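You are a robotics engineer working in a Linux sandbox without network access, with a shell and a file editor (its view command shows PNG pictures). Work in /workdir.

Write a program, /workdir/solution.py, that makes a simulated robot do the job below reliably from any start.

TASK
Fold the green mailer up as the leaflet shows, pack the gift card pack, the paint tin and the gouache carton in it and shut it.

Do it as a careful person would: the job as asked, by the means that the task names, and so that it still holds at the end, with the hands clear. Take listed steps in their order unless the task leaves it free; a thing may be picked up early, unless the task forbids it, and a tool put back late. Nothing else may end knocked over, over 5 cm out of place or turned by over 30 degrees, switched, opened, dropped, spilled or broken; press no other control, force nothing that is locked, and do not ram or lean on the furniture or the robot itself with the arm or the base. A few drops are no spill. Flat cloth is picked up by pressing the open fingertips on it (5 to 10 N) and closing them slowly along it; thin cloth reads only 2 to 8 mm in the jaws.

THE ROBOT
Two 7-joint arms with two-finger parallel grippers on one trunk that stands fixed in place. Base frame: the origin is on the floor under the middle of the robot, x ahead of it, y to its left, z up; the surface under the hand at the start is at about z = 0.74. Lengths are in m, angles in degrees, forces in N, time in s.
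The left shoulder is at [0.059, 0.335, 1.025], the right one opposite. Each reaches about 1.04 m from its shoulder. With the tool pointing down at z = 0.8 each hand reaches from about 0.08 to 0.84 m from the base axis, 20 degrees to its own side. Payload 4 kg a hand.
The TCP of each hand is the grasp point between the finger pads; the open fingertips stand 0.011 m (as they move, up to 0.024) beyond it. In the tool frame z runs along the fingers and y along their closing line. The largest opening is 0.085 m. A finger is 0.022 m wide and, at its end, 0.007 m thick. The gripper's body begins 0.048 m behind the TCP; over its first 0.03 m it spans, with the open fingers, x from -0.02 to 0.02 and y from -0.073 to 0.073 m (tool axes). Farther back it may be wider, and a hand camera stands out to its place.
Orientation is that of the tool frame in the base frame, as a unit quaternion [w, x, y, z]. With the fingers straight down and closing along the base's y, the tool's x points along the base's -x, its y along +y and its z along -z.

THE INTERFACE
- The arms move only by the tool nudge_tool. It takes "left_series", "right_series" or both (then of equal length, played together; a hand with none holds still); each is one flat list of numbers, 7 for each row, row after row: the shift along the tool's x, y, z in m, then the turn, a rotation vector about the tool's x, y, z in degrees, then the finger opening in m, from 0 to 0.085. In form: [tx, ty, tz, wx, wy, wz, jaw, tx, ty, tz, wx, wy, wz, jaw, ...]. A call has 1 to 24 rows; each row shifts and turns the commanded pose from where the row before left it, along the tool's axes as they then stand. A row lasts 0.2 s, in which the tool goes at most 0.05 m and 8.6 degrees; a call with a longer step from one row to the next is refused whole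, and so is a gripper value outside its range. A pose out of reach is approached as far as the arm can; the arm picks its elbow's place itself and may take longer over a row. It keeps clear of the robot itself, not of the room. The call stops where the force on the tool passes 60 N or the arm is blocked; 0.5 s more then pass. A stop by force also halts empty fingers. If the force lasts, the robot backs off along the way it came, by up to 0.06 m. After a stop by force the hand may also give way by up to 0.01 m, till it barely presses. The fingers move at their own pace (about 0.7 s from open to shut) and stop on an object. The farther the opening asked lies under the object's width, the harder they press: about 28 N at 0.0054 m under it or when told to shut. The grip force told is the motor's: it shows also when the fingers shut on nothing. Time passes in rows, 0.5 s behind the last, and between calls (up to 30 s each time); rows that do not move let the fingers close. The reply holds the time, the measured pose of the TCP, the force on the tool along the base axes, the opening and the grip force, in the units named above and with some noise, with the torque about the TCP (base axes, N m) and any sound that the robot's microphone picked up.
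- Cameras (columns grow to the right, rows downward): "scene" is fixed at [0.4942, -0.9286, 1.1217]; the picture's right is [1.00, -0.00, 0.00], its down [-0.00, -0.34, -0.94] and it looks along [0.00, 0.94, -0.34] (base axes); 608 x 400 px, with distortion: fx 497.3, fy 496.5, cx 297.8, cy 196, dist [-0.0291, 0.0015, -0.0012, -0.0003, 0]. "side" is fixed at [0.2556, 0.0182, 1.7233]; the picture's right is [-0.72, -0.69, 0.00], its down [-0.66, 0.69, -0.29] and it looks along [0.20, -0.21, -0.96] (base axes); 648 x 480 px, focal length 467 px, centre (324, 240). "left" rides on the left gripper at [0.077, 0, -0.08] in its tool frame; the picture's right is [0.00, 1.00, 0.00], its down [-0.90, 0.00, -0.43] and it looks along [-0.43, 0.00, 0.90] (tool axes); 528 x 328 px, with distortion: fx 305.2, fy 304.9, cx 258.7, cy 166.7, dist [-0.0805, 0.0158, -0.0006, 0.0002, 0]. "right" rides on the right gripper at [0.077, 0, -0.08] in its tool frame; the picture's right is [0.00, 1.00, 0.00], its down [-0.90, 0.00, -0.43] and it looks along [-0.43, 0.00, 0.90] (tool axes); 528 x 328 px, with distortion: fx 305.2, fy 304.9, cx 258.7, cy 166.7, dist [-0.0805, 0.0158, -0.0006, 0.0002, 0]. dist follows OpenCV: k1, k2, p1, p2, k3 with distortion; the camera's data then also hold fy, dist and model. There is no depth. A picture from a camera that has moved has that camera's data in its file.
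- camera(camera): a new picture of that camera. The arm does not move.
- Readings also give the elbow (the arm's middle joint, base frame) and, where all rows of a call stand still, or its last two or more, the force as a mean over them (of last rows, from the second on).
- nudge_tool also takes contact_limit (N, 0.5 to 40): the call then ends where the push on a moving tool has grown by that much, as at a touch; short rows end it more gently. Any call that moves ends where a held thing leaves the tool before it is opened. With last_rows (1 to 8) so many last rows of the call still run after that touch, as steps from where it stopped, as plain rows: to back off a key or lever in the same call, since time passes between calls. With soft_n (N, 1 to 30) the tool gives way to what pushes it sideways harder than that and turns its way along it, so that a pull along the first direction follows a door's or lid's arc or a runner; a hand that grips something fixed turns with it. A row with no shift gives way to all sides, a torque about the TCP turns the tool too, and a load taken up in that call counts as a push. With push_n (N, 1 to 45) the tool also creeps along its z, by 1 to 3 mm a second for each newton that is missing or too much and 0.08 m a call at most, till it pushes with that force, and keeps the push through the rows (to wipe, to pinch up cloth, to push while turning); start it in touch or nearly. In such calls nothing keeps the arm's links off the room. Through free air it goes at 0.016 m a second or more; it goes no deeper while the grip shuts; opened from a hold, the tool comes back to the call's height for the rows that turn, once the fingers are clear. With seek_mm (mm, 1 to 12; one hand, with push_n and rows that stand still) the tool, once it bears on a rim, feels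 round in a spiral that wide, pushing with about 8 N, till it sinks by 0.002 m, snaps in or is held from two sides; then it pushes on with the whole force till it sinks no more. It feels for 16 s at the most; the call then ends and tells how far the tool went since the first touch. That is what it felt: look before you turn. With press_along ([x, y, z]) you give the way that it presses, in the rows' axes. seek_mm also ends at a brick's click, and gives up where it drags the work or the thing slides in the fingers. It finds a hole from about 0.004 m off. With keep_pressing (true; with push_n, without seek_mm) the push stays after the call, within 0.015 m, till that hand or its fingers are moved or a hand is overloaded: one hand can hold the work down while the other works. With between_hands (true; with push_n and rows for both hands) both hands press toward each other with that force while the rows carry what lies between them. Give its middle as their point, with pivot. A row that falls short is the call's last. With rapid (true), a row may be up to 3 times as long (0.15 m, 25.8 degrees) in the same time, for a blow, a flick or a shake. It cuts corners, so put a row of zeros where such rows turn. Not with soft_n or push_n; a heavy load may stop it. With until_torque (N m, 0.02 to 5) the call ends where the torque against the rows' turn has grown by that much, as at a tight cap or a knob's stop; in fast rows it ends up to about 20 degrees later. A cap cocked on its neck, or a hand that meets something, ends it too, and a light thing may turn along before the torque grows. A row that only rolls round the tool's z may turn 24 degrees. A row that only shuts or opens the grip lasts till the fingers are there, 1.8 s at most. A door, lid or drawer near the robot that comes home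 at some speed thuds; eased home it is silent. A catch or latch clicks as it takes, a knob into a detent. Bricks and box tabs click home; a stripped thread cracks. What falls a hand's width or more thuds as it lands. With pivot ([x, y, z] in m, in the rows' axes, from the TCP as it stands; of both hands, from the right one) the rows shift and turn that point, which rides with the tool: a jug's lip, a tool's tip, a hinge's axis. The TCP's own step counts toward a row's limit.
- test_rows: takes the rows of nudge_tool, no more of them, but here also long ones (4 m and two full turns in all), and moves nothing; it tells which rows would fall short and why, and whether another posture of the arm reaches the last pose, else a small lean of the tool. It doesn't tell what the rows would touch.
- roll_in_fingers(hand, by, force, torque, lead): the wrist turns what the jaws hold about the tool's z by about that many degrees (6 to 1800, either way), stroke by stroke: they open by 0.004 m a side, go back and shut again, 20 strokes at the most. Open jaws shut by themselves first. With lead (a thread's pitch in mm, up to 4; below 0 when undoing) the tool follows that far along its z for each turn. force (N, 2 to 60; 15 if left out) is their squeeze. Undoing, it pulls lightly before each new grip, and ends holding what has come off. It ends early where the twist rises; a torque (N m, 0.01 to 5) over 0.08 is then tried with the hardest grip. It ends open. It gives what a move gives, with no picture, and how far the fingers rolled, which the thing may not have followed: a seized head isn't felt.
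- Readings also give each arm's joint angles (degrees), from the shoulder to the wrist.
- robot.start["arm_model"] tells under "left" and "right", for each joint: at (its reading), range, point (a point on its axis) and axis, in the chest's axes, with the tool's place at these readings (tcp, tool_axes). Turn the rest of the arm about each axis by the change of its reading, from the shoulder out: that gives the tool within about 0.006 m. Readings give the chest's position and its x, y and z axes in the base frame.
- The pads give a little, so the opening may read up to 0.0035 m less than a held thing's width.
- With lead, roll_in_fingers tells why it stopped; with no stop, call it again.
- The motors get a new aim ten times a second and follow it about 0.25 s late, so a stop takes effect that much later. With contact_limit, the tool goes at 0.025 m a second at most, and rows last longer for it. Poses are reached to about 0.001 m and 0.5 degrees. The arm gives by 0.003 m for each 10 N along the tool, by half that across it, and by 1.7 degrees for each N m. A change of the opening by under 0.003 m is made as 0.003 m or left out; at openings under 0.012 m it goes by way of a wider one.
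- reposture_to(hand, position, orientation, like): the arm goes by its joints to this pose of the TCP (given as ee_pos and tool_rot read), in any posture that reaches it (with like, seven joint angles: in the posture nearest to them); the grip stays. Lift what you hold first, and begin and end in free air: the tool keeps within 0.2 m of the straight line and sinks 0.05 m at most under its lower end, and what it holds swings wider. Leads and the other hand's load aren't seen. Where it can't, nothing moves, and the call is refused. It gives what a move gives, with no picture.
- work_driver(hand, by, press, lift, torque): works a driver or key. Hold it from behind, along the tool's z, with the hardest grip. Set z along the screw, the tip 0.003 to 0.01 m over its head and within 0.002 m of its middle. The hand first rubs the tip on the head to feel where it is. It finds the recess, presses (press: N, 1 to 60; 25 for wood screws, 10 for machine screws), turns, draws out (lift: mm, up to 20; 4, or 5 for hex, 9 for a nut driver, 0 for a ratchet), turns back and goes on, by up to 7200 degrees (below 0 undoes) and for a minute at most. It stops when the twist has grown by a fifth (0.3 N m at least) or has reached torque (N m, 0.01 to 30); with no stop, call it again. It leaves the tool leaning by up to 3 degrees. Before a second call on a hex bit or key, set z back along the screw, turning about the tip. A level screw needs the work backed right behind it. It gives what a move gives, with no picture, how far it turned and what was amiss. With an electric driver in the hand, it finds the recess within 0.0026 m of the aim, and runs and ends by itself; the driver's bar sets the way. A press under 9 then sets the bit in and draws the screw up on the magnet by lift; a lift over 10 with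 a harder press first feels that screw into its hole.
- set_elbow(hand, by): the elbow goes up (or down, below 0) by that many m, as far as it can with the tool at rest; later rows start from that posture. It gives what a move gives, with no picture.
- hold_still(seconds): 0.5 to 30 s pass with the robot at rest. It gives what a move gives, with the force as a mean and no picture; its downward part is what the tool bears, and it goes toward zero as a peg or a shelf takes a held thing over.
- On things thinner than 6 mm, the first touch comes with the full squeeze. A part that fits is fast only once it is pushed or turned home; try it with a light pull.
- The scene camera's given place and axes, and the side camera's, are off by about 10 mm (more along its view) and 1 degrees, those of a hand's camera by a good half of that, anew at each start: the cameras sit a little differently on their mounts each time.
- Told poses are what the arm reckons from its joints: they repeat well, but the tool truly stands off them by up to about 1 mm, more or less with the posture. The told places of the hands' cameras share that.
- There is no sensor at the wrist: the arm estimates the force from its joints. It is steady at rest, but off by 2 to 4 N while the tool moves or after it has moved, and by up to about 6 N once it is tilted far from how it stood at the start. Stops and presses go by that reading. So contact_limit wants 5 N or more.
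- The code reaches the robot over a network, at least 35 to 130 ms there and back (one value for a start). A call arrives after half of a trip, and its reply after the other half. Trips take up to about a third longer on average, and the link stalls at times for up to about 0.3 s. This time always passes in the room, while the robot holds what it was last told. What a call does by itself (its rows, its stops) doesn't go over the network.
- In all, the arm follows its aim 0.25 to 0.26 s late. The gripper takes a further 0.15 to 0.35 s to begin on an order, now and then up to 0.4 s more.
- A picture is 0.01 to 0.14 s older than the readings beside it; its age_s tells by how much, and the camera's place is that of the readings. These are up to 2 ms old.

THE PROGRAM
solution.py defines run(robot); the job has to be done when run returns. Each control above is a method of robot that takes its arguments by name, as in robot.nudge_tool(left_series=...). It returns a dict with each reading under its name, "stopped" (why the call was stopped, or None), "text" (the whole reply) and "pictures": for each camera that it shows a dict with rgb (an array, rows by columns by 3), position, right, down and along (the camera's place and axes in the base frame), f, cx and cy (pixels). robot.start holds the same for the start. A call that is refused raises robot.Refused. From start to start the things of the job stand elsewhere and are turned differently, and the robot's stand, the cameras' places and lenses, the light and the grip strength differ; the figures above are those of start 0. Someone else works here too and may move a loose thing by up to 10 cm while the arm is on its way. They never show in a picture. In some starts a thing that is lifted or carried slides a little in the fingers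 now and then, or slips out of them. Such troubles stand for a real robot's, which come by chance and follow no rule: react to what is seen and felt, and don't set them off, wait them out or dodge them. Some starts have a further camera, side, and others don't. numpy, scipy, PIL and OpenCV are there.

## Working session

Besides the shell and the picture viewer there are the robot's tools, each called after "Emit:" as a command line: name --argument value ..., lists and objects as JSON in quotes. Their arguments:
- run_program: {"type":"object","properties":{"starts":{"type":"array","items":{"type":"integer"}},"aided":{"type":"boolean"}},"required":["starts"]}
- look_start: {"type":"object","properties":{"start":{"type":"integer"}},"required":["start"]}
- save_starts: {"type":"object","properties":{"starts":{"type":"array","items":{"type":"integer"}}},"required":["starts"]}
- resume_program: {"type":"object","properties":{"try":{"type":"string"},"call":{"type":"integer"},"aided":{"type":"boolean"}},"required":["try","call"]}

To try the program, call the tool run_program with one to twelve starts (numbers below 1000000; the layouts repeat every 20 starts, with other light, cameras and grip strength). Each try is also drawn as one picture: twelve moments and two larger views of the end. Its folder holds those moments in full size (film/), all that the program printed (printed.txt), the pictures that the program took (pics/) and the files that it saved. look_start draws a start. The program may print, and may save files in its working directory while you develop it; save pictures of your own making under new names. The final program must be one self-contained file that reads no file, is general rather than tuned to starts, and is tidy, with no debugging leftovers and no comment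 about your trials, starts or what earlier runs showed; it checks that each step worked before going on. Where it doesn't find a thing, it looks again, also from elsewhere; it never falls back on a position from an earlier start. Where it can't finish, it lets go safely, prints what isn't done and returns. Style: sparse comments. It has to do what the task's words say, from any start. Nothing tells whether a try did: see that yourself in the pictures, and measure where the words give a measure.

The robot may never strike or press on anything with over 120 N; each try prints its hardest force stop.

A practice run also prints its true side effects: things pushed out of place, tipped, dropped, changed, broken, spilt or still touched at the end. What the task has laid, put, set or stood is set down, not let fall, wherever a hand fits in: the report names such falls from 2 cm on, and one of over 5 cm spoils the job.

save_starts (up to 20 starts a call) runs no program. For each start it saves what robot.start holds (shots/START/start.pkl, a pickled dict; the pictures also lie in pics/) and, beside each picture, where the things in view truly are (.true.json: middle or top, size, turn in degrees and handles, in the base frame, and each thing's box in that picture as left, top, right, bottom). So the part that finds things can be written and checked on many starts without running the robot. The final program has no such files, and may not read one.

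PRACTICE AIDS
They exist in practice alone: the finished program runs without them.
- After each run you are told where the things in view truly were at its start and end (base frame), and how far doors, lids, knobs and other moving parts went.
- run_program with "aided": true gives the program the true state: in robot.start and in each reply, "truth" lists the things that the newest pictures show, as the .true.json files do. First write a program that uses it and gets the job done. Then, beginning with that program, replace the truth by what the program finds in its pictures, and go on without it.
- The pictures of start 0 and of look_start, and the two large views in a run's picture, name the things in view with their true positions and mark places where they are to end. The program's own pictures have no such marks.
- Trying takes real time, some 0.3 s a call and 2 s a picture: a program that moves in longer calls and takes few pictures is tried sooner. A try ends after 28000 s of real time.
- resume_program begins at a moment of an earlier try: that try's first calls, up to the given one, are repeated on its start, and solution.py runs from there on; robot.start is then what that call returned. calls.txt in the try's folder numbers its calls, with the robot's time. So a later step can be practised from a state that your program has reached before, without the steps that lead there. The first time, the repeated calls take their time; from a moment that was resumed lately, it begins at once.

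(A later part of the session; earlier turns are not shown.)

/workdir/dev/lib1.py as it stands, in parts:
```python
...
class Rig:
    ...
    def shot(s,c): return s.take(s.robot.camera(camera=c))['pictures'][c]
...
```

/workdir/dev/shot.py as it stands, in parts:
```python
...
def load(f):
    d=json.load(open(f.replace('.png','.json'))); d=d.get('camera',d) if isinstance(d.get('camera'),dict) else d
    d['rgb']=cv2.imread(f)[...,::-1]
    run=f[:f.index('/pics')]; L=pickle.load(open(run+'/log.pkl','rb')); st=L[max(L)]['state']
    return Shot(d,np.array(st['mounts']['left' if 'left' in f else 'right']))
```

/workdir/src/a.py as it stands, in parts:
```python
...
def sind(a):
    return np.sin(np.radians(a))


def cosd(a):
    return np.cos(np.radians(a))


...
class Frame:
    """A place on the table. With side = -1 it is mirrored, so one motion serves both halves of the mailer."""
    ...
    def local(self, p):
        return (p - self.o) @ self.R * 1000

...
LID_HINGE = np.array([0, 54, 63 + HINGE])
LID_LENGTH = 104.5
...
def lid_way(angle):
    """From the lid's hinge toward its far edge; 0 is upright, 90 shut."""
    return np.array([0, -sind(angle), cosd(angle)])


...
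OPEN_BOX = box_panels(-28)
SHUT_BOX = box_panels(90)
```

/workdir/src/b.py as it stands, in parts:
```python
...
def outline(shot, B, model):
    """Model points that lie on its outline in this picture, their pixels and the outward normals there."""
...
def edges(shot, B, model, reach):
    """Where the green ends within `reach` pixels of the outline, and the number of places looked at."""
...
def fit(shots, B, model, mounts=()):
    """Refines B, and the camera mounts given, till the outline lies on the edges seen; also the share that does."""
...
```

```bash
cd /workdir && cat > dev/goods.py <<'E'
import sys,pickle,glob,numpy as np
d=glob.glob(f'runs/*{sys.argv[1]}')[-1]; L=pickle.load(open(d+'/log.pkl','rb')); last=None
for t in sorted(L):
    if t<float(sys.argv[2]): continue
    T={x['name']:x for x in L[t]['start']['truth']}
    o=' '.join(f"{k[:5]} {np.round(np.array(T[k]['centre'])*1000).astype(int)} {T[k]['yaw']:.0f} {T[k].get('tilt')}" for k in ('paint tin','gift card pack','gouache carton','green mailer') if k in T)
    if o!=last: print(t,o)
    last=o
E
python3 dev/goods.py 054_start27 470; echo; python3 dev/goods.py 054_start26 465; ls runs/054_start27/pics | tail -5; ls runs/054_start27/film
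```

```text
470.4 paint [ 423 -210  751] 180 0 gift  [ 417 -213  768] -90 0 gouac [ 420 -211  793] -90 0 green [ 419 -208  741] -90 0
472.6 paint [ 423 -210  751] 180 0 gift  [ 417 -213  768] -90 0 gouac [ 421 -211  786] -90 0 green [ 419 -208  741] -90 0
474.0 paint [ 423 -210  751] 180 0 gift  [ 417 -213  768] -90 0 gouac [ 421 -211  785] -90 0 green [ 419 -208  741] -90 0
501.4 paint [ 423 -210  751] 180 0 gift  [ 417 -213  768] -90 0 gouac [ 420 -211  785] -90 0 green [ 418 -209  741] -90 0
503.1 paint [ 423 -210  751] 180 0 gift  [ 417 -213  768] -90 0 gouac [ 420 -211  785] -90 0 green [ 419 -209  741] -90 0
504.0 paint [ 423 -210  751] 180 0 gift  [ 417 -213  768] -90 0 gouac [ 421 -212  785] -90 0 green [ 419 -209  741] -90 0
505.4 paint [ 423 -210  751] 180 0 gift  [ 418 -179  768] -88 0 gouac [ 424 -240  776] -92 32 green [ 419 -209  741] -90 0
506.3 paint [ 423 -210  751] 180 0 gift  [ 418 -179  768] -88 0 gouac [ 424 -241  775] -91 31 green [ 419 -209  741] -90 0
507.2 paint [ 423 -210  751] 180 0 gift  [ 418 -179  768] -88 0 gouac [ 424 -242  775] -91 30 green [ 419 -209  741] -90 0
508.2 paint [ 423 -210  751] 180 0 gift  [ 418 -178  768] -88 0 gouac [ 424 -242  774] -91 30 green [ 419 -209  741] -90 0
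511.1 paint [ 423 -210  751] 180 0 gift  [ 418 -177  768] -88 0 gouac [ 424 -242  774] -91 29 green [ 419 -209  741] -90 0
514.4 paint [ 423 -206  751] -180 0 gift  [ 418 -172  768] -88 0 gouac [ 424 -238  774] -91 29 green [ 418 -205  741] -90 0

466.0 paint [ 423 -211  751] 179 0 gift  [ 420 -215  768] -90 0 gouac [526 172 754] -108 0 green [ 422 -210  741] -90 0
466.8 paint [ 423 -211  751] 179 0 gift  [ 420 -215  768] -90 0 gouac [525 172 788] -108 0 green [ 422 -210  741] -90 0
468.7 paint [ 423 -211  751] 179 0 gift  [ 420 -215  768] -90 0 gouac [364 -30 795] -90 0 green [ 422 -210  741] -90 0
471.2 paint [ 423 -211  751] 179 0 gift  [ 420 -215  768] -90 0 gouac [ 419 -220  830] -90 0 green [ 422 -210  741] -90 0
473.2 paint [ 423 -211  751] 179 0 gift  [ 420 -215  768] -90 0 gouac [ 420 -220  795] -90 0 green [ 422 -210  741] -90 0
475.2 paint [ 423 -211  751] 179 0 gift  [ 420 -215  768] -90 0 gouac [ 420 -220  785] -90 0 green [ 422 -210  741] -90 0
501.2 paint [ 423 -211  751] 180 0 gift  [ 421 -216  768] -90 0 gouac [ 420 -221  785] -90 0 green [ 423 -210  741] -90 0
502.2 paint [ 423 -211  751] 180 0 gift  [ 421 -216  768] -90 0 gouac [ 421 -221  785] -90 0 green [ 423 -210  741] -90 0
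505.4 paint [ 423 -211  751] 180 0 gift  [ 421 -216  768] -90 0 gouac [ 420 -221  785] -90 0 green [ 423 -210  741] -90 0
510.4 paint [ 423 -211  751] 180 0 gift  [ 421 -216  768] -90 0 gouac [ 421 -221  785] -90 0 green [ 423 -210  741] -90 0
513.4 paint [ 423 -211  751] 180 0 gift  [ 421 -216  768] -90 0 gouac [ 420 -221  785] -90 0 green [ 423 -210  741] -90 0
515.5 paint [ 423 -211  751] 180 0 gift  [ 421 -216  768] -90 0 gouac [ 421 -221  785] -90 0 green [ 423 -210  741] -90 0
516.8 paint [ 423 -210  751] 179 0 gift  [ 421 -214  768] -90 0 gouac [ 420 -219  785] -90 0 green [ 423 -208  741] -90 0
296_left.png
299_right.json
299_right.png
322_right.json
322_right.png
00_0s.png
01_35s.png
02_62s.png
03_86s.png
04_114s.png
05_143s.png
06_170s.png
07_219s.png
08_271s.png
09_337s.png
10_419s.png
11_516s.png
```

View /workdir/runs/054_start27/film.png

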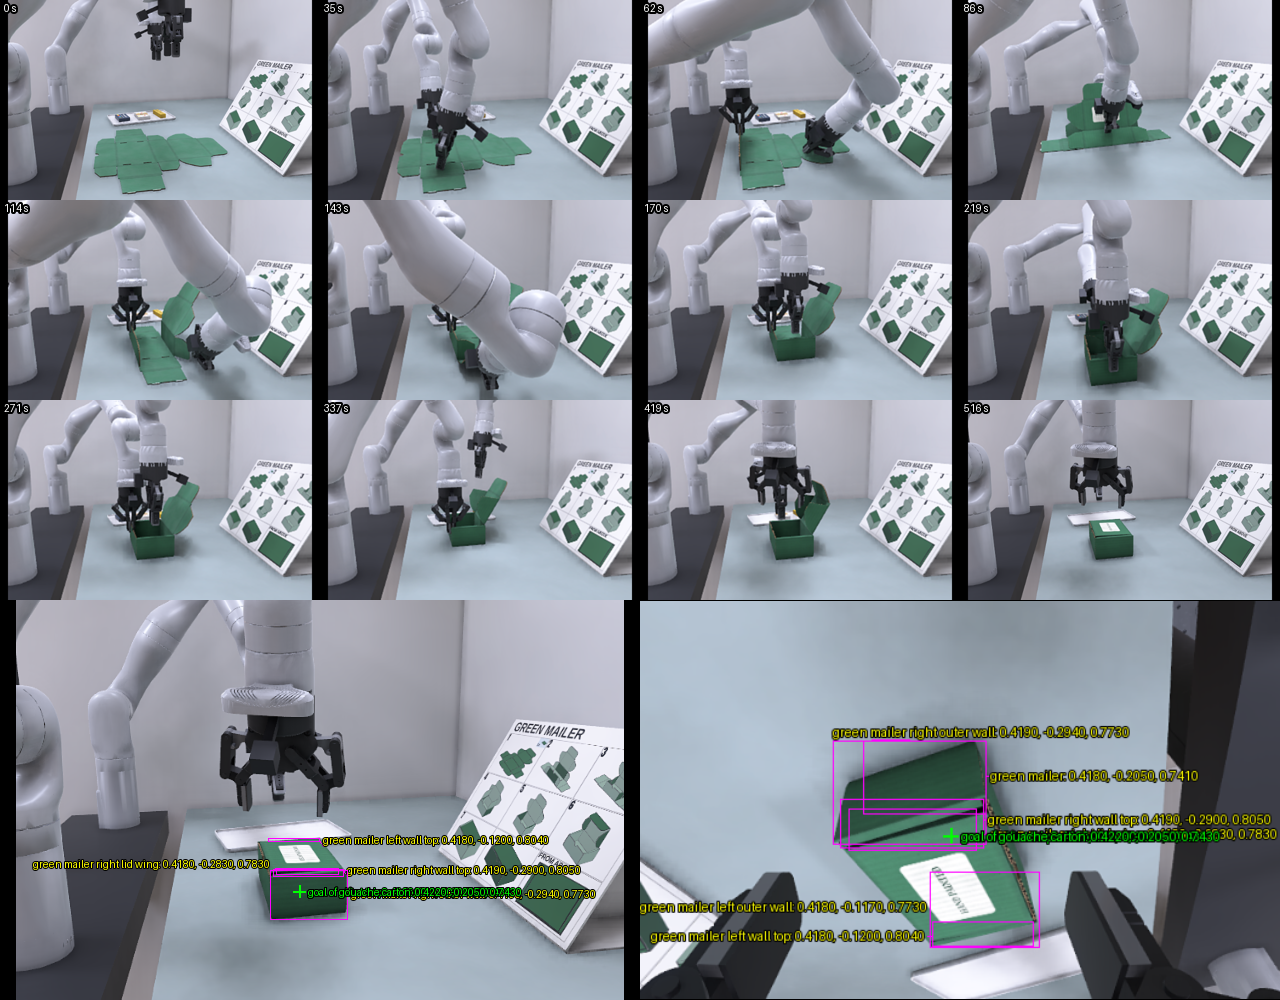

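```bash
cd /workdir && for s in 20 21 22 24 25 26 27 28; do echo == $s; grep -E "lock_side:72[014]|click|roll_side:707.*liw=5|roll_side:707.*riw=5" runs/054_start$s/trace.txt | sed -E 's/lock_side://; s/\| [lr] (e=\[[^]]*\] )?(F=\[[^]]*\] )?w=[0-9.]+ //; s/NOTE [0-9]+ //' | grep -v ' 720 ' | cut -c1-130 | awk '{$1="";$2="";print}' | head -24; done 2>&1 | head -150
```

```text
== 20
  roll_side:707 | r [73 -6 20] w=32.3 | box 1,-1,0 bw=86 riw=53 rwt=98
  roll_side:707 | l [-62 -54 37] w=2.9 | r [74 -6 19] w=32.3 | box 0,0,0 bw=86 riw=55 rwt=98
  721 | r [80 -5 13] e=[3 1 1] F=[6 3 1] w=9.2 | box -5,0,0 bw=86 riw=111 rwt=70
  724 | r [82 -5 13] e=[-3 1 9] F=[-6 0 22] w=9.2 | box -3,1,0 bw=86 riw=110 rwt=70
  724 | r [82 -5 12] e=[-2 1 12] F=[-5 -4 31] w=9.2 | box -2,1,0 bw=86 riw=109 rwt=71
  724 | r [82 -5 12] e=[-2 1 15] F=[-4 -5 39] w=9.2 | box -2,1,0 bw=86 riw=107 rwt=73
  724 | r [82 -5 12] e=[-2 1 18] F=[-5 -6 44] w=9.2 | box -2,1,0 riw=103 rwt=78
  click']
  724 | r [82 -4 11] e=[-2 2 20] F=[-5 -7 47] w=9.2 | box -2,1,0 riw=98 rwt=82
  roll_side:707 | l [-74 -6 20] w=30.8 | box 0,1,0 liw=54 lwt=99
  721 | l [-81 -5 14] e=[-4 1 2] F=[-6 -1 7] w=9.2 | box 4,1,0 liw=111 lwt=69
  724 | l [-83 -6 14] e=[1 0 10] F=[1 -1 11] w=9.2 | box 2,1,0 liw=111 lwt=69
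  724 | l [-83 -6 14] e=[1 0 14] F=[-2 -3 19] w=9.2 | box 2,1,0 liw=111 lwt=69
  724 | l [-83 -6 14] e=[1 0 17] F=[-4 -4 22] w=9.2 | box 2,1,0 liw=110 lwt=70
  724 | l [-83 -6 14] e=[2 0 20] F=[-6 -5 27] w=9.2 | box 2,1,0 liw=110 lwt=70
  724 | l [-83 -6 13] e=[2 1 22] F=[-6 -5 29] w=9.2 | box 2,1,0 liw=109 lwt=71
  721 | l [-85 -7 11] w=9.2 | box 0,0,0 liw=102 lwt=78
  724 | l [-85 -6 11] e=[0 0 7] F=[0 -1 8] w=9.2 | box 0,1,0 liw=102 lwt=78
  724 | l [-84 -6 10] e=[1 0 10] F=[1 0 12] w=9.2 | box 1,1,0 liw=102 lwt=78
  724 | l [-84 -6 10] e=[1 0 13] F=[-2 -3 19] w=9.2 | box 1,1,0 liw=102 lwt=79
  724 | l [-84 -6 10] e=[1 0 16] F=[-4 -5 21] w=9.2 | box 2,1,0 liw=101 lwt=79
  724 | l [-83 -6 10] e=[1 0 19] F=[-6 -5 27] w=9.2 | box 2,1,0 liw=101 lwt=79
  click']
  721 | l [-85 -6 9] w=9.2 | box 0,0,0 liw=100 lwt=80
== 21
  roll_side:707 | r [74 -6 18] w=31.2 | box 0,0,0 riw=55 rwt=98
  721 | r [81 -5 14] e=[4 1 2] F=[6 3 7] w=9.2 | box -4,0,0 riw=111 rwt=69
  724 | r [82 -5 14] e=[-3 1 10] F=[-6 0 25] w=9.2 | box -3,1,0 riw=110 rwt=70
  724 | r [82 -5 14] e=[-2 1 14] F=[-6 -2 33] w=9.2 | box -3,1,0 riw=109 rwt=72
  724 | r [82 -5 13] e=[-2 1 16] F=[-6 -3 39] w=9.2 | box -3,1,0 riw=106 rwt=74
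  click']
  724 | r [82 -4 12] e=[-3 2 18] F=[-6 -4 43] w=9.2 | box -2,1,0 riw=98 rwt=82
  roll_side:707 | l [-75 -6 17] w=30.0 | box 0,0,0 liw=56 lwt=99
  roll_side:707 | l [-74 -6 18] w=30.5 | r [85 0 34] w=9.5 | box 0,0,0 liw=56 lwt=99
  721 | l [-81 -5 13] e=[-4 1 2] F=[-7 0 5] w=9.2 | box 4,1,0 liw=111 lwt=69
  724 | l [-82 -6 13] e=[2 0 9] F=[0 1 11] w=9.2 | box 3,1,0 liw=111 lwt=69
  724 | l [-82 -6 13] e=[2 0 13] F=[-2 -1 16] w=9.2 | box 3,1,0 liw=111 lwt=70
  724 | l [-82 -6 13] e=[2 0 16] F=[-4 -2 21] w=9.2 | box 3,1,0 liw=110 lwt=70
  724 | l [-82 -6 13] e=[2 0 19] F=[-6 -3 24] w=9.2 | box 3,1,0 liw=110 lwt=70
  724 | l [-82 -5 13] e=[3 1 22] F=[-8 -4 29] w=9.2 | box 3,1,0 liw=109 lwt=72
  721 | l [-85 -6 10] w=9.2 | box 0,0,0 liw=102 lwt=78
  724 | l [-85 -6 8] e=[0 0 4] w=9.2 | box 1,-0,0 liw=102 lwt=78
  724 | l [-84 -6 8] e=[1 0 8] F=[-5 -2 10] w=9.2 | box 1,-0,0 liw=102 lwt=78
  724 | l [-84 -6 8] e=[1 0 11] F=[-6 -3 14] w=9.2 | box 1,-0,0 liw=102 lwt=78
  724 | l [-84 -6 8] e=[1 0 14] F=[-8 -3 18] w=9.2 | box 2,-0,0 liw=102 lwt=78
  724 | l [-83 -6 8] e=[1 0 17] F=[-9 -4 22] w=9.2 | box 2,-0,0 liw=102 lwt=78
  721 | l [-85 -6 9] w=9.2 | box 0,0,0 liw=100 lwt=80
  click']
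  724 | l [-85 -6 8] e=[0 0 4] w=9.2 | box 1,-0,0 liw=100 lwt=80
== 22
  roll_side:707 | r [75 -6 19] w=28.9 | box -1,1,0 riw=57 rwt=99
  roll_side:707 | l [-62 -54 37] w=2.9 | r [74 -6 19] w=31.9 | box 0,0,0 riw=53 rwt=98
  721 | r [78 -6 13] w=21.7 | box -2,0,0 riw=84 rwt=83
  721 | r [83 -6 11] w=9.1 | box -2,1,0 riw=110 rwt=70
  724 | r [83 -5 10] e=[-1 1 6] F=[-2 -1 17] w=9.1 | box -2,1,0 riw=110 rwt=70
  724 | r [83 -5 10] e=[-1 1 10] F=[-2 -3 24] w=9.1 | box -2,1,0 riw=108 rwt=72
  724 | r [83 -5 10] e=[-1 1 13] F=[-2 -4 31] w=9.1 | box -2,1,0 riw=103 rwt=77
  click']
  724 | r [84 -5 8] e=[-1 1 14] F=[-1 -6 35] w=9.1 | box -2,1,0 riw=99 rwt=81
  roll_side:707 | l [-74 -6 20] w=31.9 | box 0,1,0 liw=52 lwt=99
  roll_side:707 | l [-74 -6 19] w=31.9 | r [85 0 34] w=9.7 | box 0,1,0 liw=52 lwt=99
  721 | l [-80 -5 13] e=[-4 1 1] F=[-8 0 4] w=9.7 | box 4,2,0 liw=110 lwt=70
  724 | l [-82 -5 13] e=[3 1 9] F=[-2 0 12] w=9.7 | box 3,2,0 liw=108 lwt=72
  724 | l [-82 -5 12] e=[2 1 12] F=[-3 -1 15] w=9.7 | box 3,2,0 liw=102 lwt=78
  click']
  724 | l [-82 -5 11] e=[3 1 14] F=[-4 -2 18] w=9.7 | box 3,2,0 liw=100 lwt=80
== 24
  roll_side:707 | r [73 -7 19] w=30.0 | box -1,-1,0 riw=54 rwt=99
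  roll_side:707 | l [-62 -54 39] F=[-2 -1 6] w=2.8 | r [74 -6 19] w=30.0 | box -1,0,0 riw=55 rwt=99
  721 | r [82 -5 14] e=[4 1 2] F=[8 1 5] w=9.2 | box -3,0,0 riw=110 rwt=70
  724 | r [83 -5 13] e=[-2 1 9] F=[-4 -3 20] w=9.2 | box -2,0,0 riw=102 rwt=78
  click']
  724 | r [83 -5 11] e=[-2 1 11] F=[-2 -5 26] w=9.2 | box -2,0,0 riw=100 rwt=81
  roll_side:707 | l [-73 -6 21] e=[0 0 3] w=29.6 | box 1,-0,0 liw=54 lwt=99
  roll_side:707 | l [-74 -5 20] w=30.0 | r [85 0 34] w=9.6 | box 0,0,0 liw=54 lwt=99
  721 | l [-81 -4 13] e=[-4 2 2] F=[-7 -1 4] w=9.2 | box 4,1,0 liw=110 lwt=70
  724 | l [-82 -5 14] e=[2 1 10] F=[0 0 11] w=9.2 | box 3,1,0 liw=109 lwt=71
  724 | l [-82 -5 13] e=[2 1 13] F=[-4 -2 18] w=9.2 | box 3,1,0 liw=108 lwt=72
  724 | l [-82 -4 13] e=[2 2 16] F=[-3 -1 20] w=9.2 | box 3,1,0 liw=104 lwt=77
  click']
  724 | l [-82 -4 12] e=[2 2 18] F=[-5 -2 24] w=9.2 | box 3,1,0 liw=100 lwt=80
== 25
  roll_side:707 | r [75 -6 19] w=31.1 | box 0,0,0 riw=56 rwt=98
  721 | r [82 -6 13] e=[5 0 1] F=[7 3 2] w=9.1 | box -2,0,0 riw=110 rwt=70
  724 | r [83 -5 13] e=[-2 1 9] F=[-3 -1 20] w=9.1 | box -2,0,0 riw=110 rwt=71
  724 | r [83 -5 12] e=[-2 1 12] F=[-3 -3 30] w=9.1 | box -2,1,0 riw=108 rwt=72
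  724 | r [83 -5 12] e=[-2 1 15] F=[-3 -4 34] w=9.1 | box -1,1,0 riw=105 rwt=75
  click']
  724 | r [83 -5 11] e=[-1 1 17] F=[-4 -5 39] w=9.1 | box -1,1,0 riw=99 rwt=81
  roll_side:707 | l [-74 -6 18] w=31.1 | box 1,1,-1 liw=55 lwt=99
  721 | l [-80 -4 12] e=[-3 2 1] F=[-4 0 6] w=9.5 | box 5,2,-1 liw=111 lwt=69
  724 | l [-82 -5 12] e=[2 1 8] F=[1 -1 13] w=9.1 | box 3,1,-1 liw=110 lwt=70
  724 | l [-82 -5 12] e=[2 1 12] F=[-1 -2 18] w=9.1 | box 3,1,-1 liw=110 lwt=70
  724 | l [-82 -5 12] e=[2 1 15] F=[-2 -2 22] w=9.1 | box 3,1,-1 liw=110 lwt=70
  724 | l [-82 -5 12] e=[2 1 18] F=[-4 -4 26] w=9.1 | box 3,1,-1 liw=109 lwt=71
  724 | l [-82 -5 12] e=[2 1 21] F=[-6 -4 31] w=9.1 | box 3,1,-1 liw=108 lwt=72
  721 | l [-85 -6 9] w=9.5 | box 0,0,0 liw=102 lwt=78
  724 | l [-84 -6 9] e=[1 1 5] F=[1 0 8] w=9.1 | box 1,1,0 liw=102 lwt=78
  724 | l [-84 -5 9] e=[1 1 9] F=[-1 -2 14] w=9.1 | box 2,1,-1 liw=102 lwt=78
  724 | l [-83 -5 9] e=[1 1 12] F=[-2 -2 16] w=9.1 | box 2,1,-1 liw=102 lwt=79
  724 | l [-83 -5 8] e=[1 1 14] F=[-4 -3 20] w=9.1 | box 2,1,-1 liw=101 lwt=79
  724 | l [-83 -5 8] e=[1 1 17] F=[-4 -4 23] w=9.1 | box 2,1,-1 liw=101 lwt=79
  click']
  721 | l [-85 -6 8] w=9.1 | box 1,-0,0 liw=100 lwt=81
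== 26
  roll_side:707 | r [74 -5 18] w=31.6 | box 1,2,0 riw=54 rwt=99
  721 | r [82 -4 13] e=[5 2 2] F=[7 0 7] w=9.2 | box -3,3,0 riw=110 rwt=70
  724 | r [83 -3 13] e=[-2 3 9] F=[-6 -4 23] w=9.2 | box -3,3,0 riw=109 rwt=71
  724 | r [83 -3 13] e=[-2 3 13] F=[-6 -4 35] w=9.2 | box -2,3,0 riw=108 rwt=72
  724 | r [83 -3 13] e=[-2 3 16] F=[-5 -6 42] w=9.2 | box -2,3,0 riw=106 rwt=74
  724 | r [83 -3 13] e=[-2 3 19] F=[-5 -7 44] w=9.2 | box -2,3,0 riw=102 rwt=79
  click']
  724 | r [83 -3 11] e=[-2 3 20] F=[-4 -8 50] w=9.2 | box -2,3,0 riw=98 rwt=82
  roll_side:707 | l [-74 -3 19] e=[0 3 1] w=31.2 | box 0,2,0 liw=53 lwt=99
  roll_side:707 | l [-74 -6 19] w=31.2 | r [85 0 34] w=9.6 | box 0,0,0 liw=54 lwt=99
  721 | l [-81 -5 13] e=[-4 1 2] F=[-10 -2 6] w=9.2 | box 4,2,0 liw=110 lwt=70
  724 | l [-83 -5 13] e=[2 1 9] F=[-2 1 12] w=9.2 | box 3,2,0 liw=110 lwt=70
  724 | l [-83 -5 13] e=[2 1 13] F=[-4 -1 18] w=9.2 | box 3,2,0 liw=110 lwt=70
  724 | l [-83 -5 13] e=[2 1 16] F=[-6 -1 22] w=9.2 | box 3,2,0 liw=110 lwt=70
  724 | l [-83 -5 13] e=[2 1 19] F=[-7 -3 26] w=9.2 | box 3,2,0 liw=109 lwt=72
  724 | l [-82 -5 13] e=[2 1 22] F=[-9 -4 30] w=9.2 | box 3,2,0 liw=107 lwt=74
  721 | l [-85 -7 10] w=9.2 | box 0,1,0 tilt 1 liw=102 lwt=79
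  724 | l [-85 -6 7] e=[0 0 3] F=[-5 0 3] w=9.2 | box 1,1,0 liw=101 lwt=79
  724 | l [-84 -5 7] e=[0 1 7] F=[-6 -1 8] w=9.2 | box 1,2,0 liw=101 lwt=79
  724 | l [-84 -5 7] e=[1 1 10] F=[-8 -2 14] w=9.2 | box 2,2,0 liw=101 lwt=79
  724 | l [-83 -5 7] e=[1 1 13] F=[-7 -2 18] w=9.2 | box 2,2,0 liw=101 lwt=79
  724 | l [-83 -5 7] e=[1 1 16] F=[-9 -3 20] w=9.2 | box 2,2,0 liw=101 lwt=80
  click']
  721 | l [-86 -6 8] w=9.2 | box 0,1,0 tilt 1 liw=99 lwt=81
== 27
  roll_side:707 | r [72 -8 19] w=31.2 | box -2,0,0 riw=54 rwt=98
  721 | r [80 -7 13] e=[3 -1 2] F=[8 -3 3] w=9.5 | box -5,0,0 riw=110 rwt=70
  724 | r [81 -7 13] e=[-4 -1 9] F=[-4 -6 18] w=9.2 | box -4,1,0 riw=106 rwt=74
  click']
  724 | r [81 -7 12] e=[-3 -1 12] F=[-5 -7 25] w=9.2 | box -4,1,0 riw=99 rwt=81
  roll_side:707 | l [-75 -5 19] w=30.5 | box -1,1,0 liw=54 lwt=99
  721 | l [-82 -4 13] e=[-4 2 1] F=[-8 -2 5] w=9.5 | box 3,2,0 liw=109 lwt=71
  724 | l [-83 -4 13] e=[2 2 9] F=[-1 0 12] w=9.2 | box 2,2,0 liw=109 lwt=71
  724 | l [-83 -4 13] e=[2 2 13] F=[-3 -2 17] w=9.2 | box 2,2,0 liw=109 lwt=71
  724 | l [-83 -4 13] e=[2 2 16] F=[-5 -3 21] w=9.2 | box 2,2,0 liw=109 lwt=71
  724 | l [-83 -4 13] e=[2 2 19] F=[-7 -4 25] w=9.2 | box 2,2,0 liw=108 lwt=72
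  724 | l [-83 -4 12] e=[2 2 21] F=[-9 -4 30] w=9.2 | box 2,2,0 liw=107 lwt=74
  721 | l [-86 -6 10] w=9.2 | box -1,1,0 liw=102 lwt=78
  724 | l [-85 -5 10] e=[0 1 6] F=[-3 -3 10] w=9.2 | box 0,2,0 liw=102 lwt=78
  724 | l [-84 -5 10] e=[0 1 10] F=[-4 -2 14] w=9.2 | box 0,2,0 liw=102 lwt=78
  724 | l [-84 -5 10] e=[1 1 13] F=[-6 -4 18] w=9.2 | box 0,2,0 liw=102 lwt=78
  724 | l [-84 -5 10] e=[1 1 16] F=[-7 -4 23] w=9.2 | box 1,2,0 liw=102 lwt=79
  724 | l [-84 -5 9] e=[1 1 18] F=[-10 -6 27] w=9.2 | box 1,2,0 liw=101 lwt=79
  click']
```

```bash
cd /workdir && cat > dev/jumps.py <<'E'
import sys,pickle,glob,numpy as np
for d in sorted(glob.glob(f'runs/{sys.argv[1]}')):
    try: L=pickle.load(open(d+'/log.pkl','rb'))
    except Exception: continue
    prev={}; out=[]
    for t in sorted(L):
        st=L[t]['start']; T={x['name']:x for x in st['truth']}
        for k in ('paint tin','gift card pack','gouache carton'):
            if k not in T: continue
            c=np.array(T[k]['centre']); hand=np.array(st['left_ee_pos']); held=st['left_grip_force']>5 and np.linalg.norm(hand-c)<0.06
            rel=np.linalg.norm(hand-c)
            if k in prev:
                c0,h0,rel0=prev[k]
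                if not held and not h0 and np.linalg.norm(c-c0)>0.008: out.append(f"  t={t} {k} jump {np.round((c-c0)*1000)} at {np.round(c*1000)}")
                if held and h0 and abs(rel-rel0)>0.0025: out.append(f"  t={t} {k} slid {1000*(rel-rel0):.1f} tilt {T[k].get('tilt')}")
            prev[k]=c,held,rel
    print(d); print('\n'.join(out))
E
python3 dev/jumps.py '05[234]*'; for s in 20 21 22 24 25 26 27; do echo $s $(grep -E "put_in:932" runs/054_start$s/trace.txt | tail -1 | grep -o "pain.*"); grep -E "ITEM pick" runs/054_start$s/trace.txt | awk '{print}' | sed -E 's/.*pick:888 //; s/ at .*truth-fit//' | tr '\n' ';' ; echo; done
```

```text
runs/052_start11

runs/052_start14

runs/052_start3
  t=403.5 paint tin slid 2.9 tilt 2
runs/052_start9
  t=462.4 gift card pack jump [-47.   7.   0.] at [390. 168. 752.]
runs/053_start9
  t=467.6 gift card pack jump [-50.   7.   0.] at [387. 168. 752.]
  t=488.3 paint tin slid -9.1 tilt 0
  t=516.3 gift card pack slid -9.2 tilt 0
runs/054_start20
  t=480.4 paint tin slid -10.3 tilt 0
  t=509.2 gift card pack slid -10.7 tilt 0
runs/054_start21
  t=462.4 paint tin slid -10.5 tilt 0
  t=489.8 gift card pack slid -9.7 tilt 0
runs/054_start22
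  t=438.8 paint tin slid -8.9 tilt 0
  t=467.3 gift card pack slid -9.3 tilt 0
runs/054_start24
  t=451.8 paint tin slid -10.2 tilt 0
  t=481.3 gift card pack slid -10.2 tilt 0
runs/054_start25
  t=460.4 paint tin slid -8.4 tilt 0
  t=491.6 gift card pack slid -9.6 tilt 0
runs/054_start26
  t=448.7 paint tin slid -8.7 tilt 0
  t=475.2 gift card pack slid -9.6 tilt 0
runs/054_start27
  t=436.8 gift card pack slid 3.6 tilt 2
  t=444.4 paint tin slid -4.6 tilt 0
  t=472.6 gift card pack slid -7.3 tilt 0
  t=505.4 gift card pack jump [ 1. 34.  0.] at [ 418. -179.  768.]
  t=505.4 gouache carton jump [  3. -28.  -9.] at [ 424. -240.  776.]
runs/054_start28

20 pain [-1 2 11] -90 0 gift [5 0 28] 0 0 goua [7 0 45] 0 0
paint tin match 0.88 [1.2 0.7 12. ] -1 tilt 0;paint tin match 0.81 [3. 1.9 12. ] 1 tilt 0;gift card pack match 0.92 [1.7 1.3 12. ] 0 tilt 0;gift card pack match 0.92 [3.4 2.6 12. ] 0 tilt 0;gouache carton match 0.83 [3. 1.9 13. ] 0 tilt 0;gouache carton match 0.78 [7.4 1. 13. ] 0 tilt 0;
21 pain [1 1 11] -90 0 gift [5 1 28] 0 0 goua [9 1 45] 0 0
paint tin match 0.81 [2.3 1. 12. ] 1 tilt 0;paint tin match 0.76 [5.6 1.7 12. ] 1 tilt 0;gift card pack match 0.92 [3.6 0.4 12. ] 0 tilt 0;gift card pack match 0.90 [5.1 0.1 12. ] 0 tilt 0;gouache carton match 0.81 [3.2 0.2 13. ] 0 tilt 0;gouache carton match 0.76 [9.3 0.2 13. ] 0 tilt 0;
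22 pain [1 5 11] -90 0 gift [5 1 28] -1 0 goua [9 0 45] 0 0
paint tin match 0.83 [3. 0.4 12. ] 0 tilt 0;paint tin match 0.78 [1.5 0.4 12. ] 0 tilt 0;gift card pack match 0.93 [2.5 0.7 12. ] 1 tilt 0;gift card pack match 0.90 [4. 0.6 12. ] -1 tilt 0;gouache carton match 0.81 [3. 0.9 13. ] -1 tilt 0;gouache carton match 0.77 [9. -0.8 13. ] -1 tilt 0;
24 pain [1 5 11] -90 0 gift [3 1 28] -1 0 goua [1 1 45] 0 0
paint tin match 0.78 [0.5 -0. 12. ] -1 tilt 0;paint tin match 0.77 [2. -0.1 12. ] 1 tilt 0;gift card pack match 0.93 [1.1 -1.5 12. ] 0 tilt 0;gift card pack match 0.93 [2.6 -1.4 12. ] 0 tilt 0;gouache carton match 0.85 [1. -1. 13.] 0 tilt 0;gouache carton match 0.81 [1. -1. 13.] 0 tilt 0;
25 pain [0 5 11] -90 0 gift [3 -3 28] 0 0 goua [4 0 45] 0 0
paint tin match 0.89 [0.5 -0.1 12. ] 0 tilt 0;paint tin match 0.76 [-1.3 -1.2 12. ] 0 tilt 0;gift card pack match 0.92 [1.3 -1.2 12. ] -1 tilt 0;gift card pack match 0.91 [3. 0.1 12. ] 1 tilt 0;gouache carton match 0.83 [-0.2 -1. 13. ] 1 tilt 0;gouache carton match 0.84 [4.5 -0.4 13. ] 1 tilt 0;
26 pain [1 3 11] -91 0 gift [5 0 28] 0 0 goua [10 0 45] 0 0
paint tin match 0.83 [2.2 -0.4 12. ] 0 tilt 0;paint tin match 0.76 [2.2 -0.4 12. ] 0 tilt 0;gift card pack match 0.92 [2.4 -0.6 12. ] 1 tilt 0;gift card pack match 0.89 [4.4 -1.5 12. ] 1 tilt 0;gouache carton match 0.81 [3.3 -0.5 13. ] 1 tilt 0;gouache carton match 0.77 [9.5 -0.1 13. ] 1 tilt 0;
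27 pain [0 3 11] -90 0 gift [3 -3 28] 0 0 goua [1 1 45] 0 0
paint tin match 0.81 [-0.9 0.7 12. ] 0 tilt 0;paint tin match 0.77 [0.9 1.9 12. ] 0 tilt 0;gift card pack match 0.93 [-0.9 1.1 12. ] 1 tilt 0;gift card pack match 0.93 [0.6 0.9 12. ] -1 tilt 0;gouache carton match 0.85 [-1.9 0.9 13. ] -1 tilt 0;gouache carton match 0.80 [-1.9 0.9 13. ] -1 tilt 0;
```

```bash
cd /workdir && for s in 20 21 22 24 25 26 27; do echo $s $(grep -E "FIT (bring_home|put_in)" runs/054_start$s/trace.txt | sed -E 's/.*share ([0-9.]+) shift (\[[^]]*\]).*truth-fit (.*)/\1 \3;/' | tr '\n' ' '); done; cat dev/shot.py; grep -E "FIT (raise_front|slide_to|survey)" runs/054_start2*/trace.txt | cut -c16-130 | head -50
```

```text
20 0.52 [1.1 -2. ] 1.4; 0.52 [1.2 -1.9] 1.3; 0.49 [1.1 -2.4] 1.6; 0.51 [1.3 -2. ] 1.2; 0.43 [0.8 -2.2] 1.3; 0.61 [1.5 -0.5] 0.5; 0.50 [1.1 -1.8] 1.7; 0.59 [1.6 -0.4] 0.3;
21 0.56 [1.8 -0.5] 0.5; 0.58 [1.7 -0.5] 0.6; 0.45 [1. -1.2] 1.4; 0.57 [1.9 -0.6] 0.5; 0.51 [1.2 -0.7] 0.8; 0.66 [2.4 -0. ] 0.1; 0.49 [1.7 -1.3] 1.6; 0.62 [2.4 -0.1] 0.1;
22 0.52 [1. -1.1] 0.9; 0.53 [1.1 -0.5] 0.0; 0.47 [0.6 -1.4] 1.2; 0.55 [1. -0.4] -0.2; 0.50 [0.3 -0.6] 0.4; 0.62 [1.4 -0.5] -0.0; 0.59 [1.3 -0.6] 0.0; 0.61 [1.3 -0.5] -0.0;
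24 0.62 [1.9 -0.9] 0.2; 0.60 [1.8 -0.9] 0.1; 0.53 [2.1 -1.2] 0.2; 0.62 [1.9 -0.9] 0.1; 0.53 [2.1 -1.2] 0.1; 0.67 [1.4 -0.1] 0.5; 0.61 [1.5 -0.3] 0.5; 0.63 [1.2 -0.2] 0.5;
25 0.55 [1.6 -0.7] 1.1; 0.55 [1.3 -0.7] 1.4; 0.49 [1.1 -1.3] 1.9; 0.55 [1.6 -0.5] 0.9; 0.51 [1.2 -0.2] 0.7; 0.61 [1.6 -0.5] 1.2; 0.52 [1.3 -1.3] 1.7; 0.57 [1.4 -0.8] 1.4;
26 0.55 [1.2 -0.9] 0.2; 0.55 [1.3 -0.9] 0.2; 0.52 [1. -1.1] 0.5; 0.55 [1.2 -0.9] 0.2; 0.49 [1. -1.] 0.4; 0.60 [1.2 -0.7] 0.4; 0.52 [1. -1.4] 1.1; 0.57 [1.3 -0.8] 0.4;
27 0.59 [0.2 -0.6] 0.1; 0.59 [0.1 -0.5] -0.1; 0.57 [-0. -0.5] 0.1; 0.60 [-0. -0.4] -0.1; 0.54 [-0.1 -0.5] -0.0; 0.66 [0.1 -0.4] -0.1; 0.57 [-0.2 -0.5] 0.0; 0.62 [-0. -0.4] -0.1;
import json,glob,pickle,numpy as np,cv2
exec(open('/workdir/src/a.py').read()+open('/workdir/src/b.py').read())
def load(f):
    d=json.load(open(f.replace('.png','.json'))); d=d.get('camera',d) if isinstance(d.get('camera'),dict) else d
    d['rgb']=cv2.imread(f)[...,::-1]
    run=f[:f.index('/pics')]; L=pickle.load(open(run+'/log.pkl','rb')); st=L[max(L)]['state']
    return Shot(d,np.array(st['mounts']['left' if 'left' in f else 'right']))
0/trace.txt: FIT survey:514 share 0.99 shift [-4.7 -2.4] -1.8 truth-fit [1. 0.5] -0.2 [[2.6, -0.5, 8.0, 0.3, -0.3, 
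0/trace.txt: FIT slide_to_edge:572 share 0.86 shift [0.2 -0. ] 0.0 truth-fit [-0. 0.5] -0.1
0/trace.txt: FIT slide_to_edge:572 share 0.85 shift [0. -0.] 0.1 truth-fit [-0.3 -0.1] -0.2
0/trace.txt: FIT raise_front:595 share 0.80 shift [-0.1 -1.2] -0.2 truth-fit [0.2 1.2] 0.1
1/trace.txt: FIT survey:514 share 0.94 shift [-10.6 3.9] -1.2 truth-fit [0.2 -0.5] 0.2 [[-0.8, 6.1, 4.9, 0.1, 0.2, 
1/trace.txt: FIT slide_to_edge:572 share 0.84 shift [-0. -0.4] -0.1 truth-fit [0.6 0.2] 0.3
1/trace.txt: FIT slide_to_edge:572 share 0.82 shift [-0. -0.2] 0.0 truth-fit [0.7 0.8] 0.1
1/trace.txt: FIT raise_front:595 share 0.75 shift [0.3 -0.6] -0.6 truth-fit [0. 0.4] -0.0
2/trace.txt: FIT survey:514 share 1.00 shift [0.7 -2.5] -1.3 truth-fit [-0.2 -0.1] 0.3 [[-4.6, 7.3, -5.9, 0.6, 0.2,
2/trace.txt: FIT slide_to_edge:572 share 0.81 shift [-0.3 -0.2] 0.1 truth-fit [0.4 0.8] 0.2
2/trace.txt: FIT raise_front:595 share 0.70 shift [0.4 -0.2] -0.4 truth-fit [-0.1 1.2] 0.8
4/trace.txt: FIT survey:514 share 0.94 shift [-0.9 2.5] -2.1 truth-fit [-0.2 0.4] 0.1 [[5.4, -0.7, 15.4, 0.2, -0.0,
4/trace.txt: FIT slide_to_edge:572 share 0.85 shift [0.4 0. ] -0.0 truth-fit [-1.5 -0.2] 0.3
4/trace.txt: FIT raise_front:595 share 0.85 shift [0.5 -0.2] 0.1 truth-fit [-1.6 -0. ] 0.7
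5/trace.txt: FIT survey:514 share 0.91 shift [-1.1 -5.8] -1.6 truth-fit [1.3 -0.6] -0.4 [[4.0, 1.0, -9.0, -0.3, 0.6
5/trace.txt: FIT slide_to_edge:572 share 0.84 shift [0.6 -0.3] 0.0 truth-fit [0.4 -0.6] -0.2
5/trace.txt: FIT slide_to_edge:572 share 0.89 shift [0.2 -0.3] 0.0 truth-fit [-0.1 -0.9] 0.0
5/trace.txt: FIT raise_front:595 share 0.84 shift [0.4 -0.2] 0.2 truth-fit [-1.1 -0.2] 0.4
6/trace.txt: FIT survey:514 share 0.94 shift [0.1 -4. ] -2.1 truth-fit [0.2 -0.3] 0.1 [[1.9, 0.3, -1.7, -0.0, -0.0,
6/trace.txt: FIT slide_to_edge:572 share 0.85 shift [-0.4 -0.2] -0.0 truth-fit [0.7 0.3] 0.1
6/trace.txt: FIT raise_front:595 share 0.66 shift [0.7 0.6] 0.1 truth-fit [0.2 -0.4] 0.2
7/trace.txt: FIT survey:514 share 0.99 shift [0.7 -7.1] 1.2 truth-fit [-0.7 0. ] -0.2 [[-0.8, -3.6, 2.3, 0.4, -0.3,
7/trace.txt: FIT slide_to_edge:572 share 0.80 shift [0.6 -0.3] -0.0 truth-fit [-2. 0.7] -0.3
7/trace.txt: FIT raise_front:595 share 0.70 shift [0.4 -1.3] -0.9 truth-fit [-1.6 1.3] 0.6
8/trace.txt: FIT survey:514 share 0.97 shift [-4.6 -3.6] -0.7 truth-fit [-0.4 0.9] -0.3 [[3.0, 3.6, -6.8, -0.3, -0.
8/trace.txt: FIT slide_to_edge:572 share 0.91 shift [0. -0.2] -0.0 truth-fit [0.1 1.5] -0.3
8/trace.txt: FIT slide_to_edge:572 share 0.92 shift [-0. -0.1] 0.0 truth-fit [0.1 2.2] -0.1
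8/trace.txt: FIT raise_front:595 share 0.94 shift [0.1 0.6] -0.0 truth-fit [-0.3 1.4] -0.4
```

```bash
cd /workdir && ls runs/054_start20/pics | grep png | tr '\n' ' '; echo; grep -E "camera" runs/054_start20/calls.txt | tr '\n' ';' | cut -c1-1500; cat runs/054_start20/pics/$(ls runs/054_start20/pics | grep right.json | tail -2 | head -1); ls runs/054_start20/pics | grep true | head -3
```

```text
000_left.png 000_right.png 000_scene.png 000_side.png 005_left.png 006_right.png 010_left.png 011_right.png 015_left.png 016_right.png 019_left.png 020_right.png 022_left.png 023_right.png 031_left.png 032_right.png 034_left.png 035_right.png 043_left.png 044_right.png 048_left.png 049_right.png 244_right.png 247_left.png 249_left.png 251_left.png 258_right.png 260_right.png 266_left.png 270_left.png 272_left.png 275_left.png 281_right.png 283_right.png 289_left.png 294_left.png 296_left.png 298_left.png 304_right.png 306_right.png 312_left.png 316_right.png 338_right.png 
4 5.7 s camera;5 5.9 s camera;8 14.5 s camera;9 14.7 s camera;12 21.2 s camera;13 21.3 s camera;15 30.9 s camera;16 31.1 s camera;18 33.1 s camera;19 33.3 s camera;25 43.6 s camera;26 43.7 s camera;28 45.9 s camera;29 46.2 s camera;35 53.3 s camera;36 53.5 s camera;39 59.1 s camera;40 59.3 s camera;204 423.5 s camera;207 428.9 s camera;209 431.4 s camera;211 432.9 s camera;217 442.0 s camera;219 444.6 s camera;225 454.4 s camera;229 461.9 s camera;231 464.1 s camera;233 465.5 s camera;239 473.1 s camera;241 475.7 s camera;247 484.9 s camera;251 490.8 s camera;253 493.0 s camera;255 494.4 s camera;261 502.5 s camera;263 505.1 s camera;269 513.3 s camera;272 516.7 s camera;293 554.2 s camera;
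{"position": [0.3448, -0.4571, 0.9785], "right": [-0.9414, 0.333, 0.0528], "down": [0.2771, 0.6748, 0.684], "along": [0.1921, 0.6587, -0.7276], "f": 305.2, "cx": 258.7, "cy": 166.7, "fy": 304.9, "dist": [-0.0805, 0.0158, -0.0006, 0.0002, 0], "model": "radial", "age_s": 0.046}
```

```bash
cd /workdir && cat > dev/ob.py <<'E'
exec(open('/workdir/dev/shot.py').read())
def lid_extras(lid, wing=98, flap=46):
    out, face = lid_way(lid), lid_way(lid + 90)
    shape = [(2,0),(6.6,15.5),(14.8,28),(29.4,41.7),(46.8,54),(79.4,54),(98.6,0)]
    P=[[LID_HINGE + k*77*X + s*out + d*(cosd(wing)*k*X + sind(wing)*face) for s,d in shape] for k in (1,-1)]
    P.append([LID_HINGE+LID_LENGTH*out+u*X+r*lid_way(lid+flap) for u,r in ((72.5,0),(72.5,35),(66,51),(50,57.5),(-50,57.5),(-66,51),(-72.5,35),(-72.5,0))])
    return [np.array(p) for p in P]
ims=[]
for f,model in (('244',OPEN_BOX+lid_extras(-29)),('260',OPEN_BOX+lid_extras(-29)),('316',OPEN_BOX+lid_extras(-29)),('338',SHUT_BOX)):
    s=load(f'runs/054_start20/pics/{f}_right.png'); B=Frame(0.422,-0.21,-90)
    F,q=fit([s],B,model); print(q,B.local(F.o),F.yaw)
    im=cv2.resize(np.uint8(s.rgb[...,::-1]),None,fx=1.5,fy=1.5)
    for p in outline(s,F,model)[1]: cv2.circle(im,tuple(np.int32(p*1.5)),1,(0,0,255),-1)
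    for p in edges(s,F,model,4)[1]: cv2.circle(im,tuple(np.int32(p*1.5)),1,(0,255,255),-1)
    ims.append(im)
cv2.imwrite('v/m.png',np.vstack([np.hstack(ims[:2]),np.hstack(ims[2:])]))
E
python3 dev/ob.py
```

```text
0.5944700460829493 [-0.09959963 -1.20198272  0.        ] -90.06734710936978
0.502283105022831 [-0.14385096 -0.54659654  0.        ] -90.81554441943965
0.6507177033492823 [-0.46522034  1.39769105  0.        ] -90.1848925392984
0.6715686274509803 [-0.60524446  0.65070004  0.        ] -89.91696564900406
```

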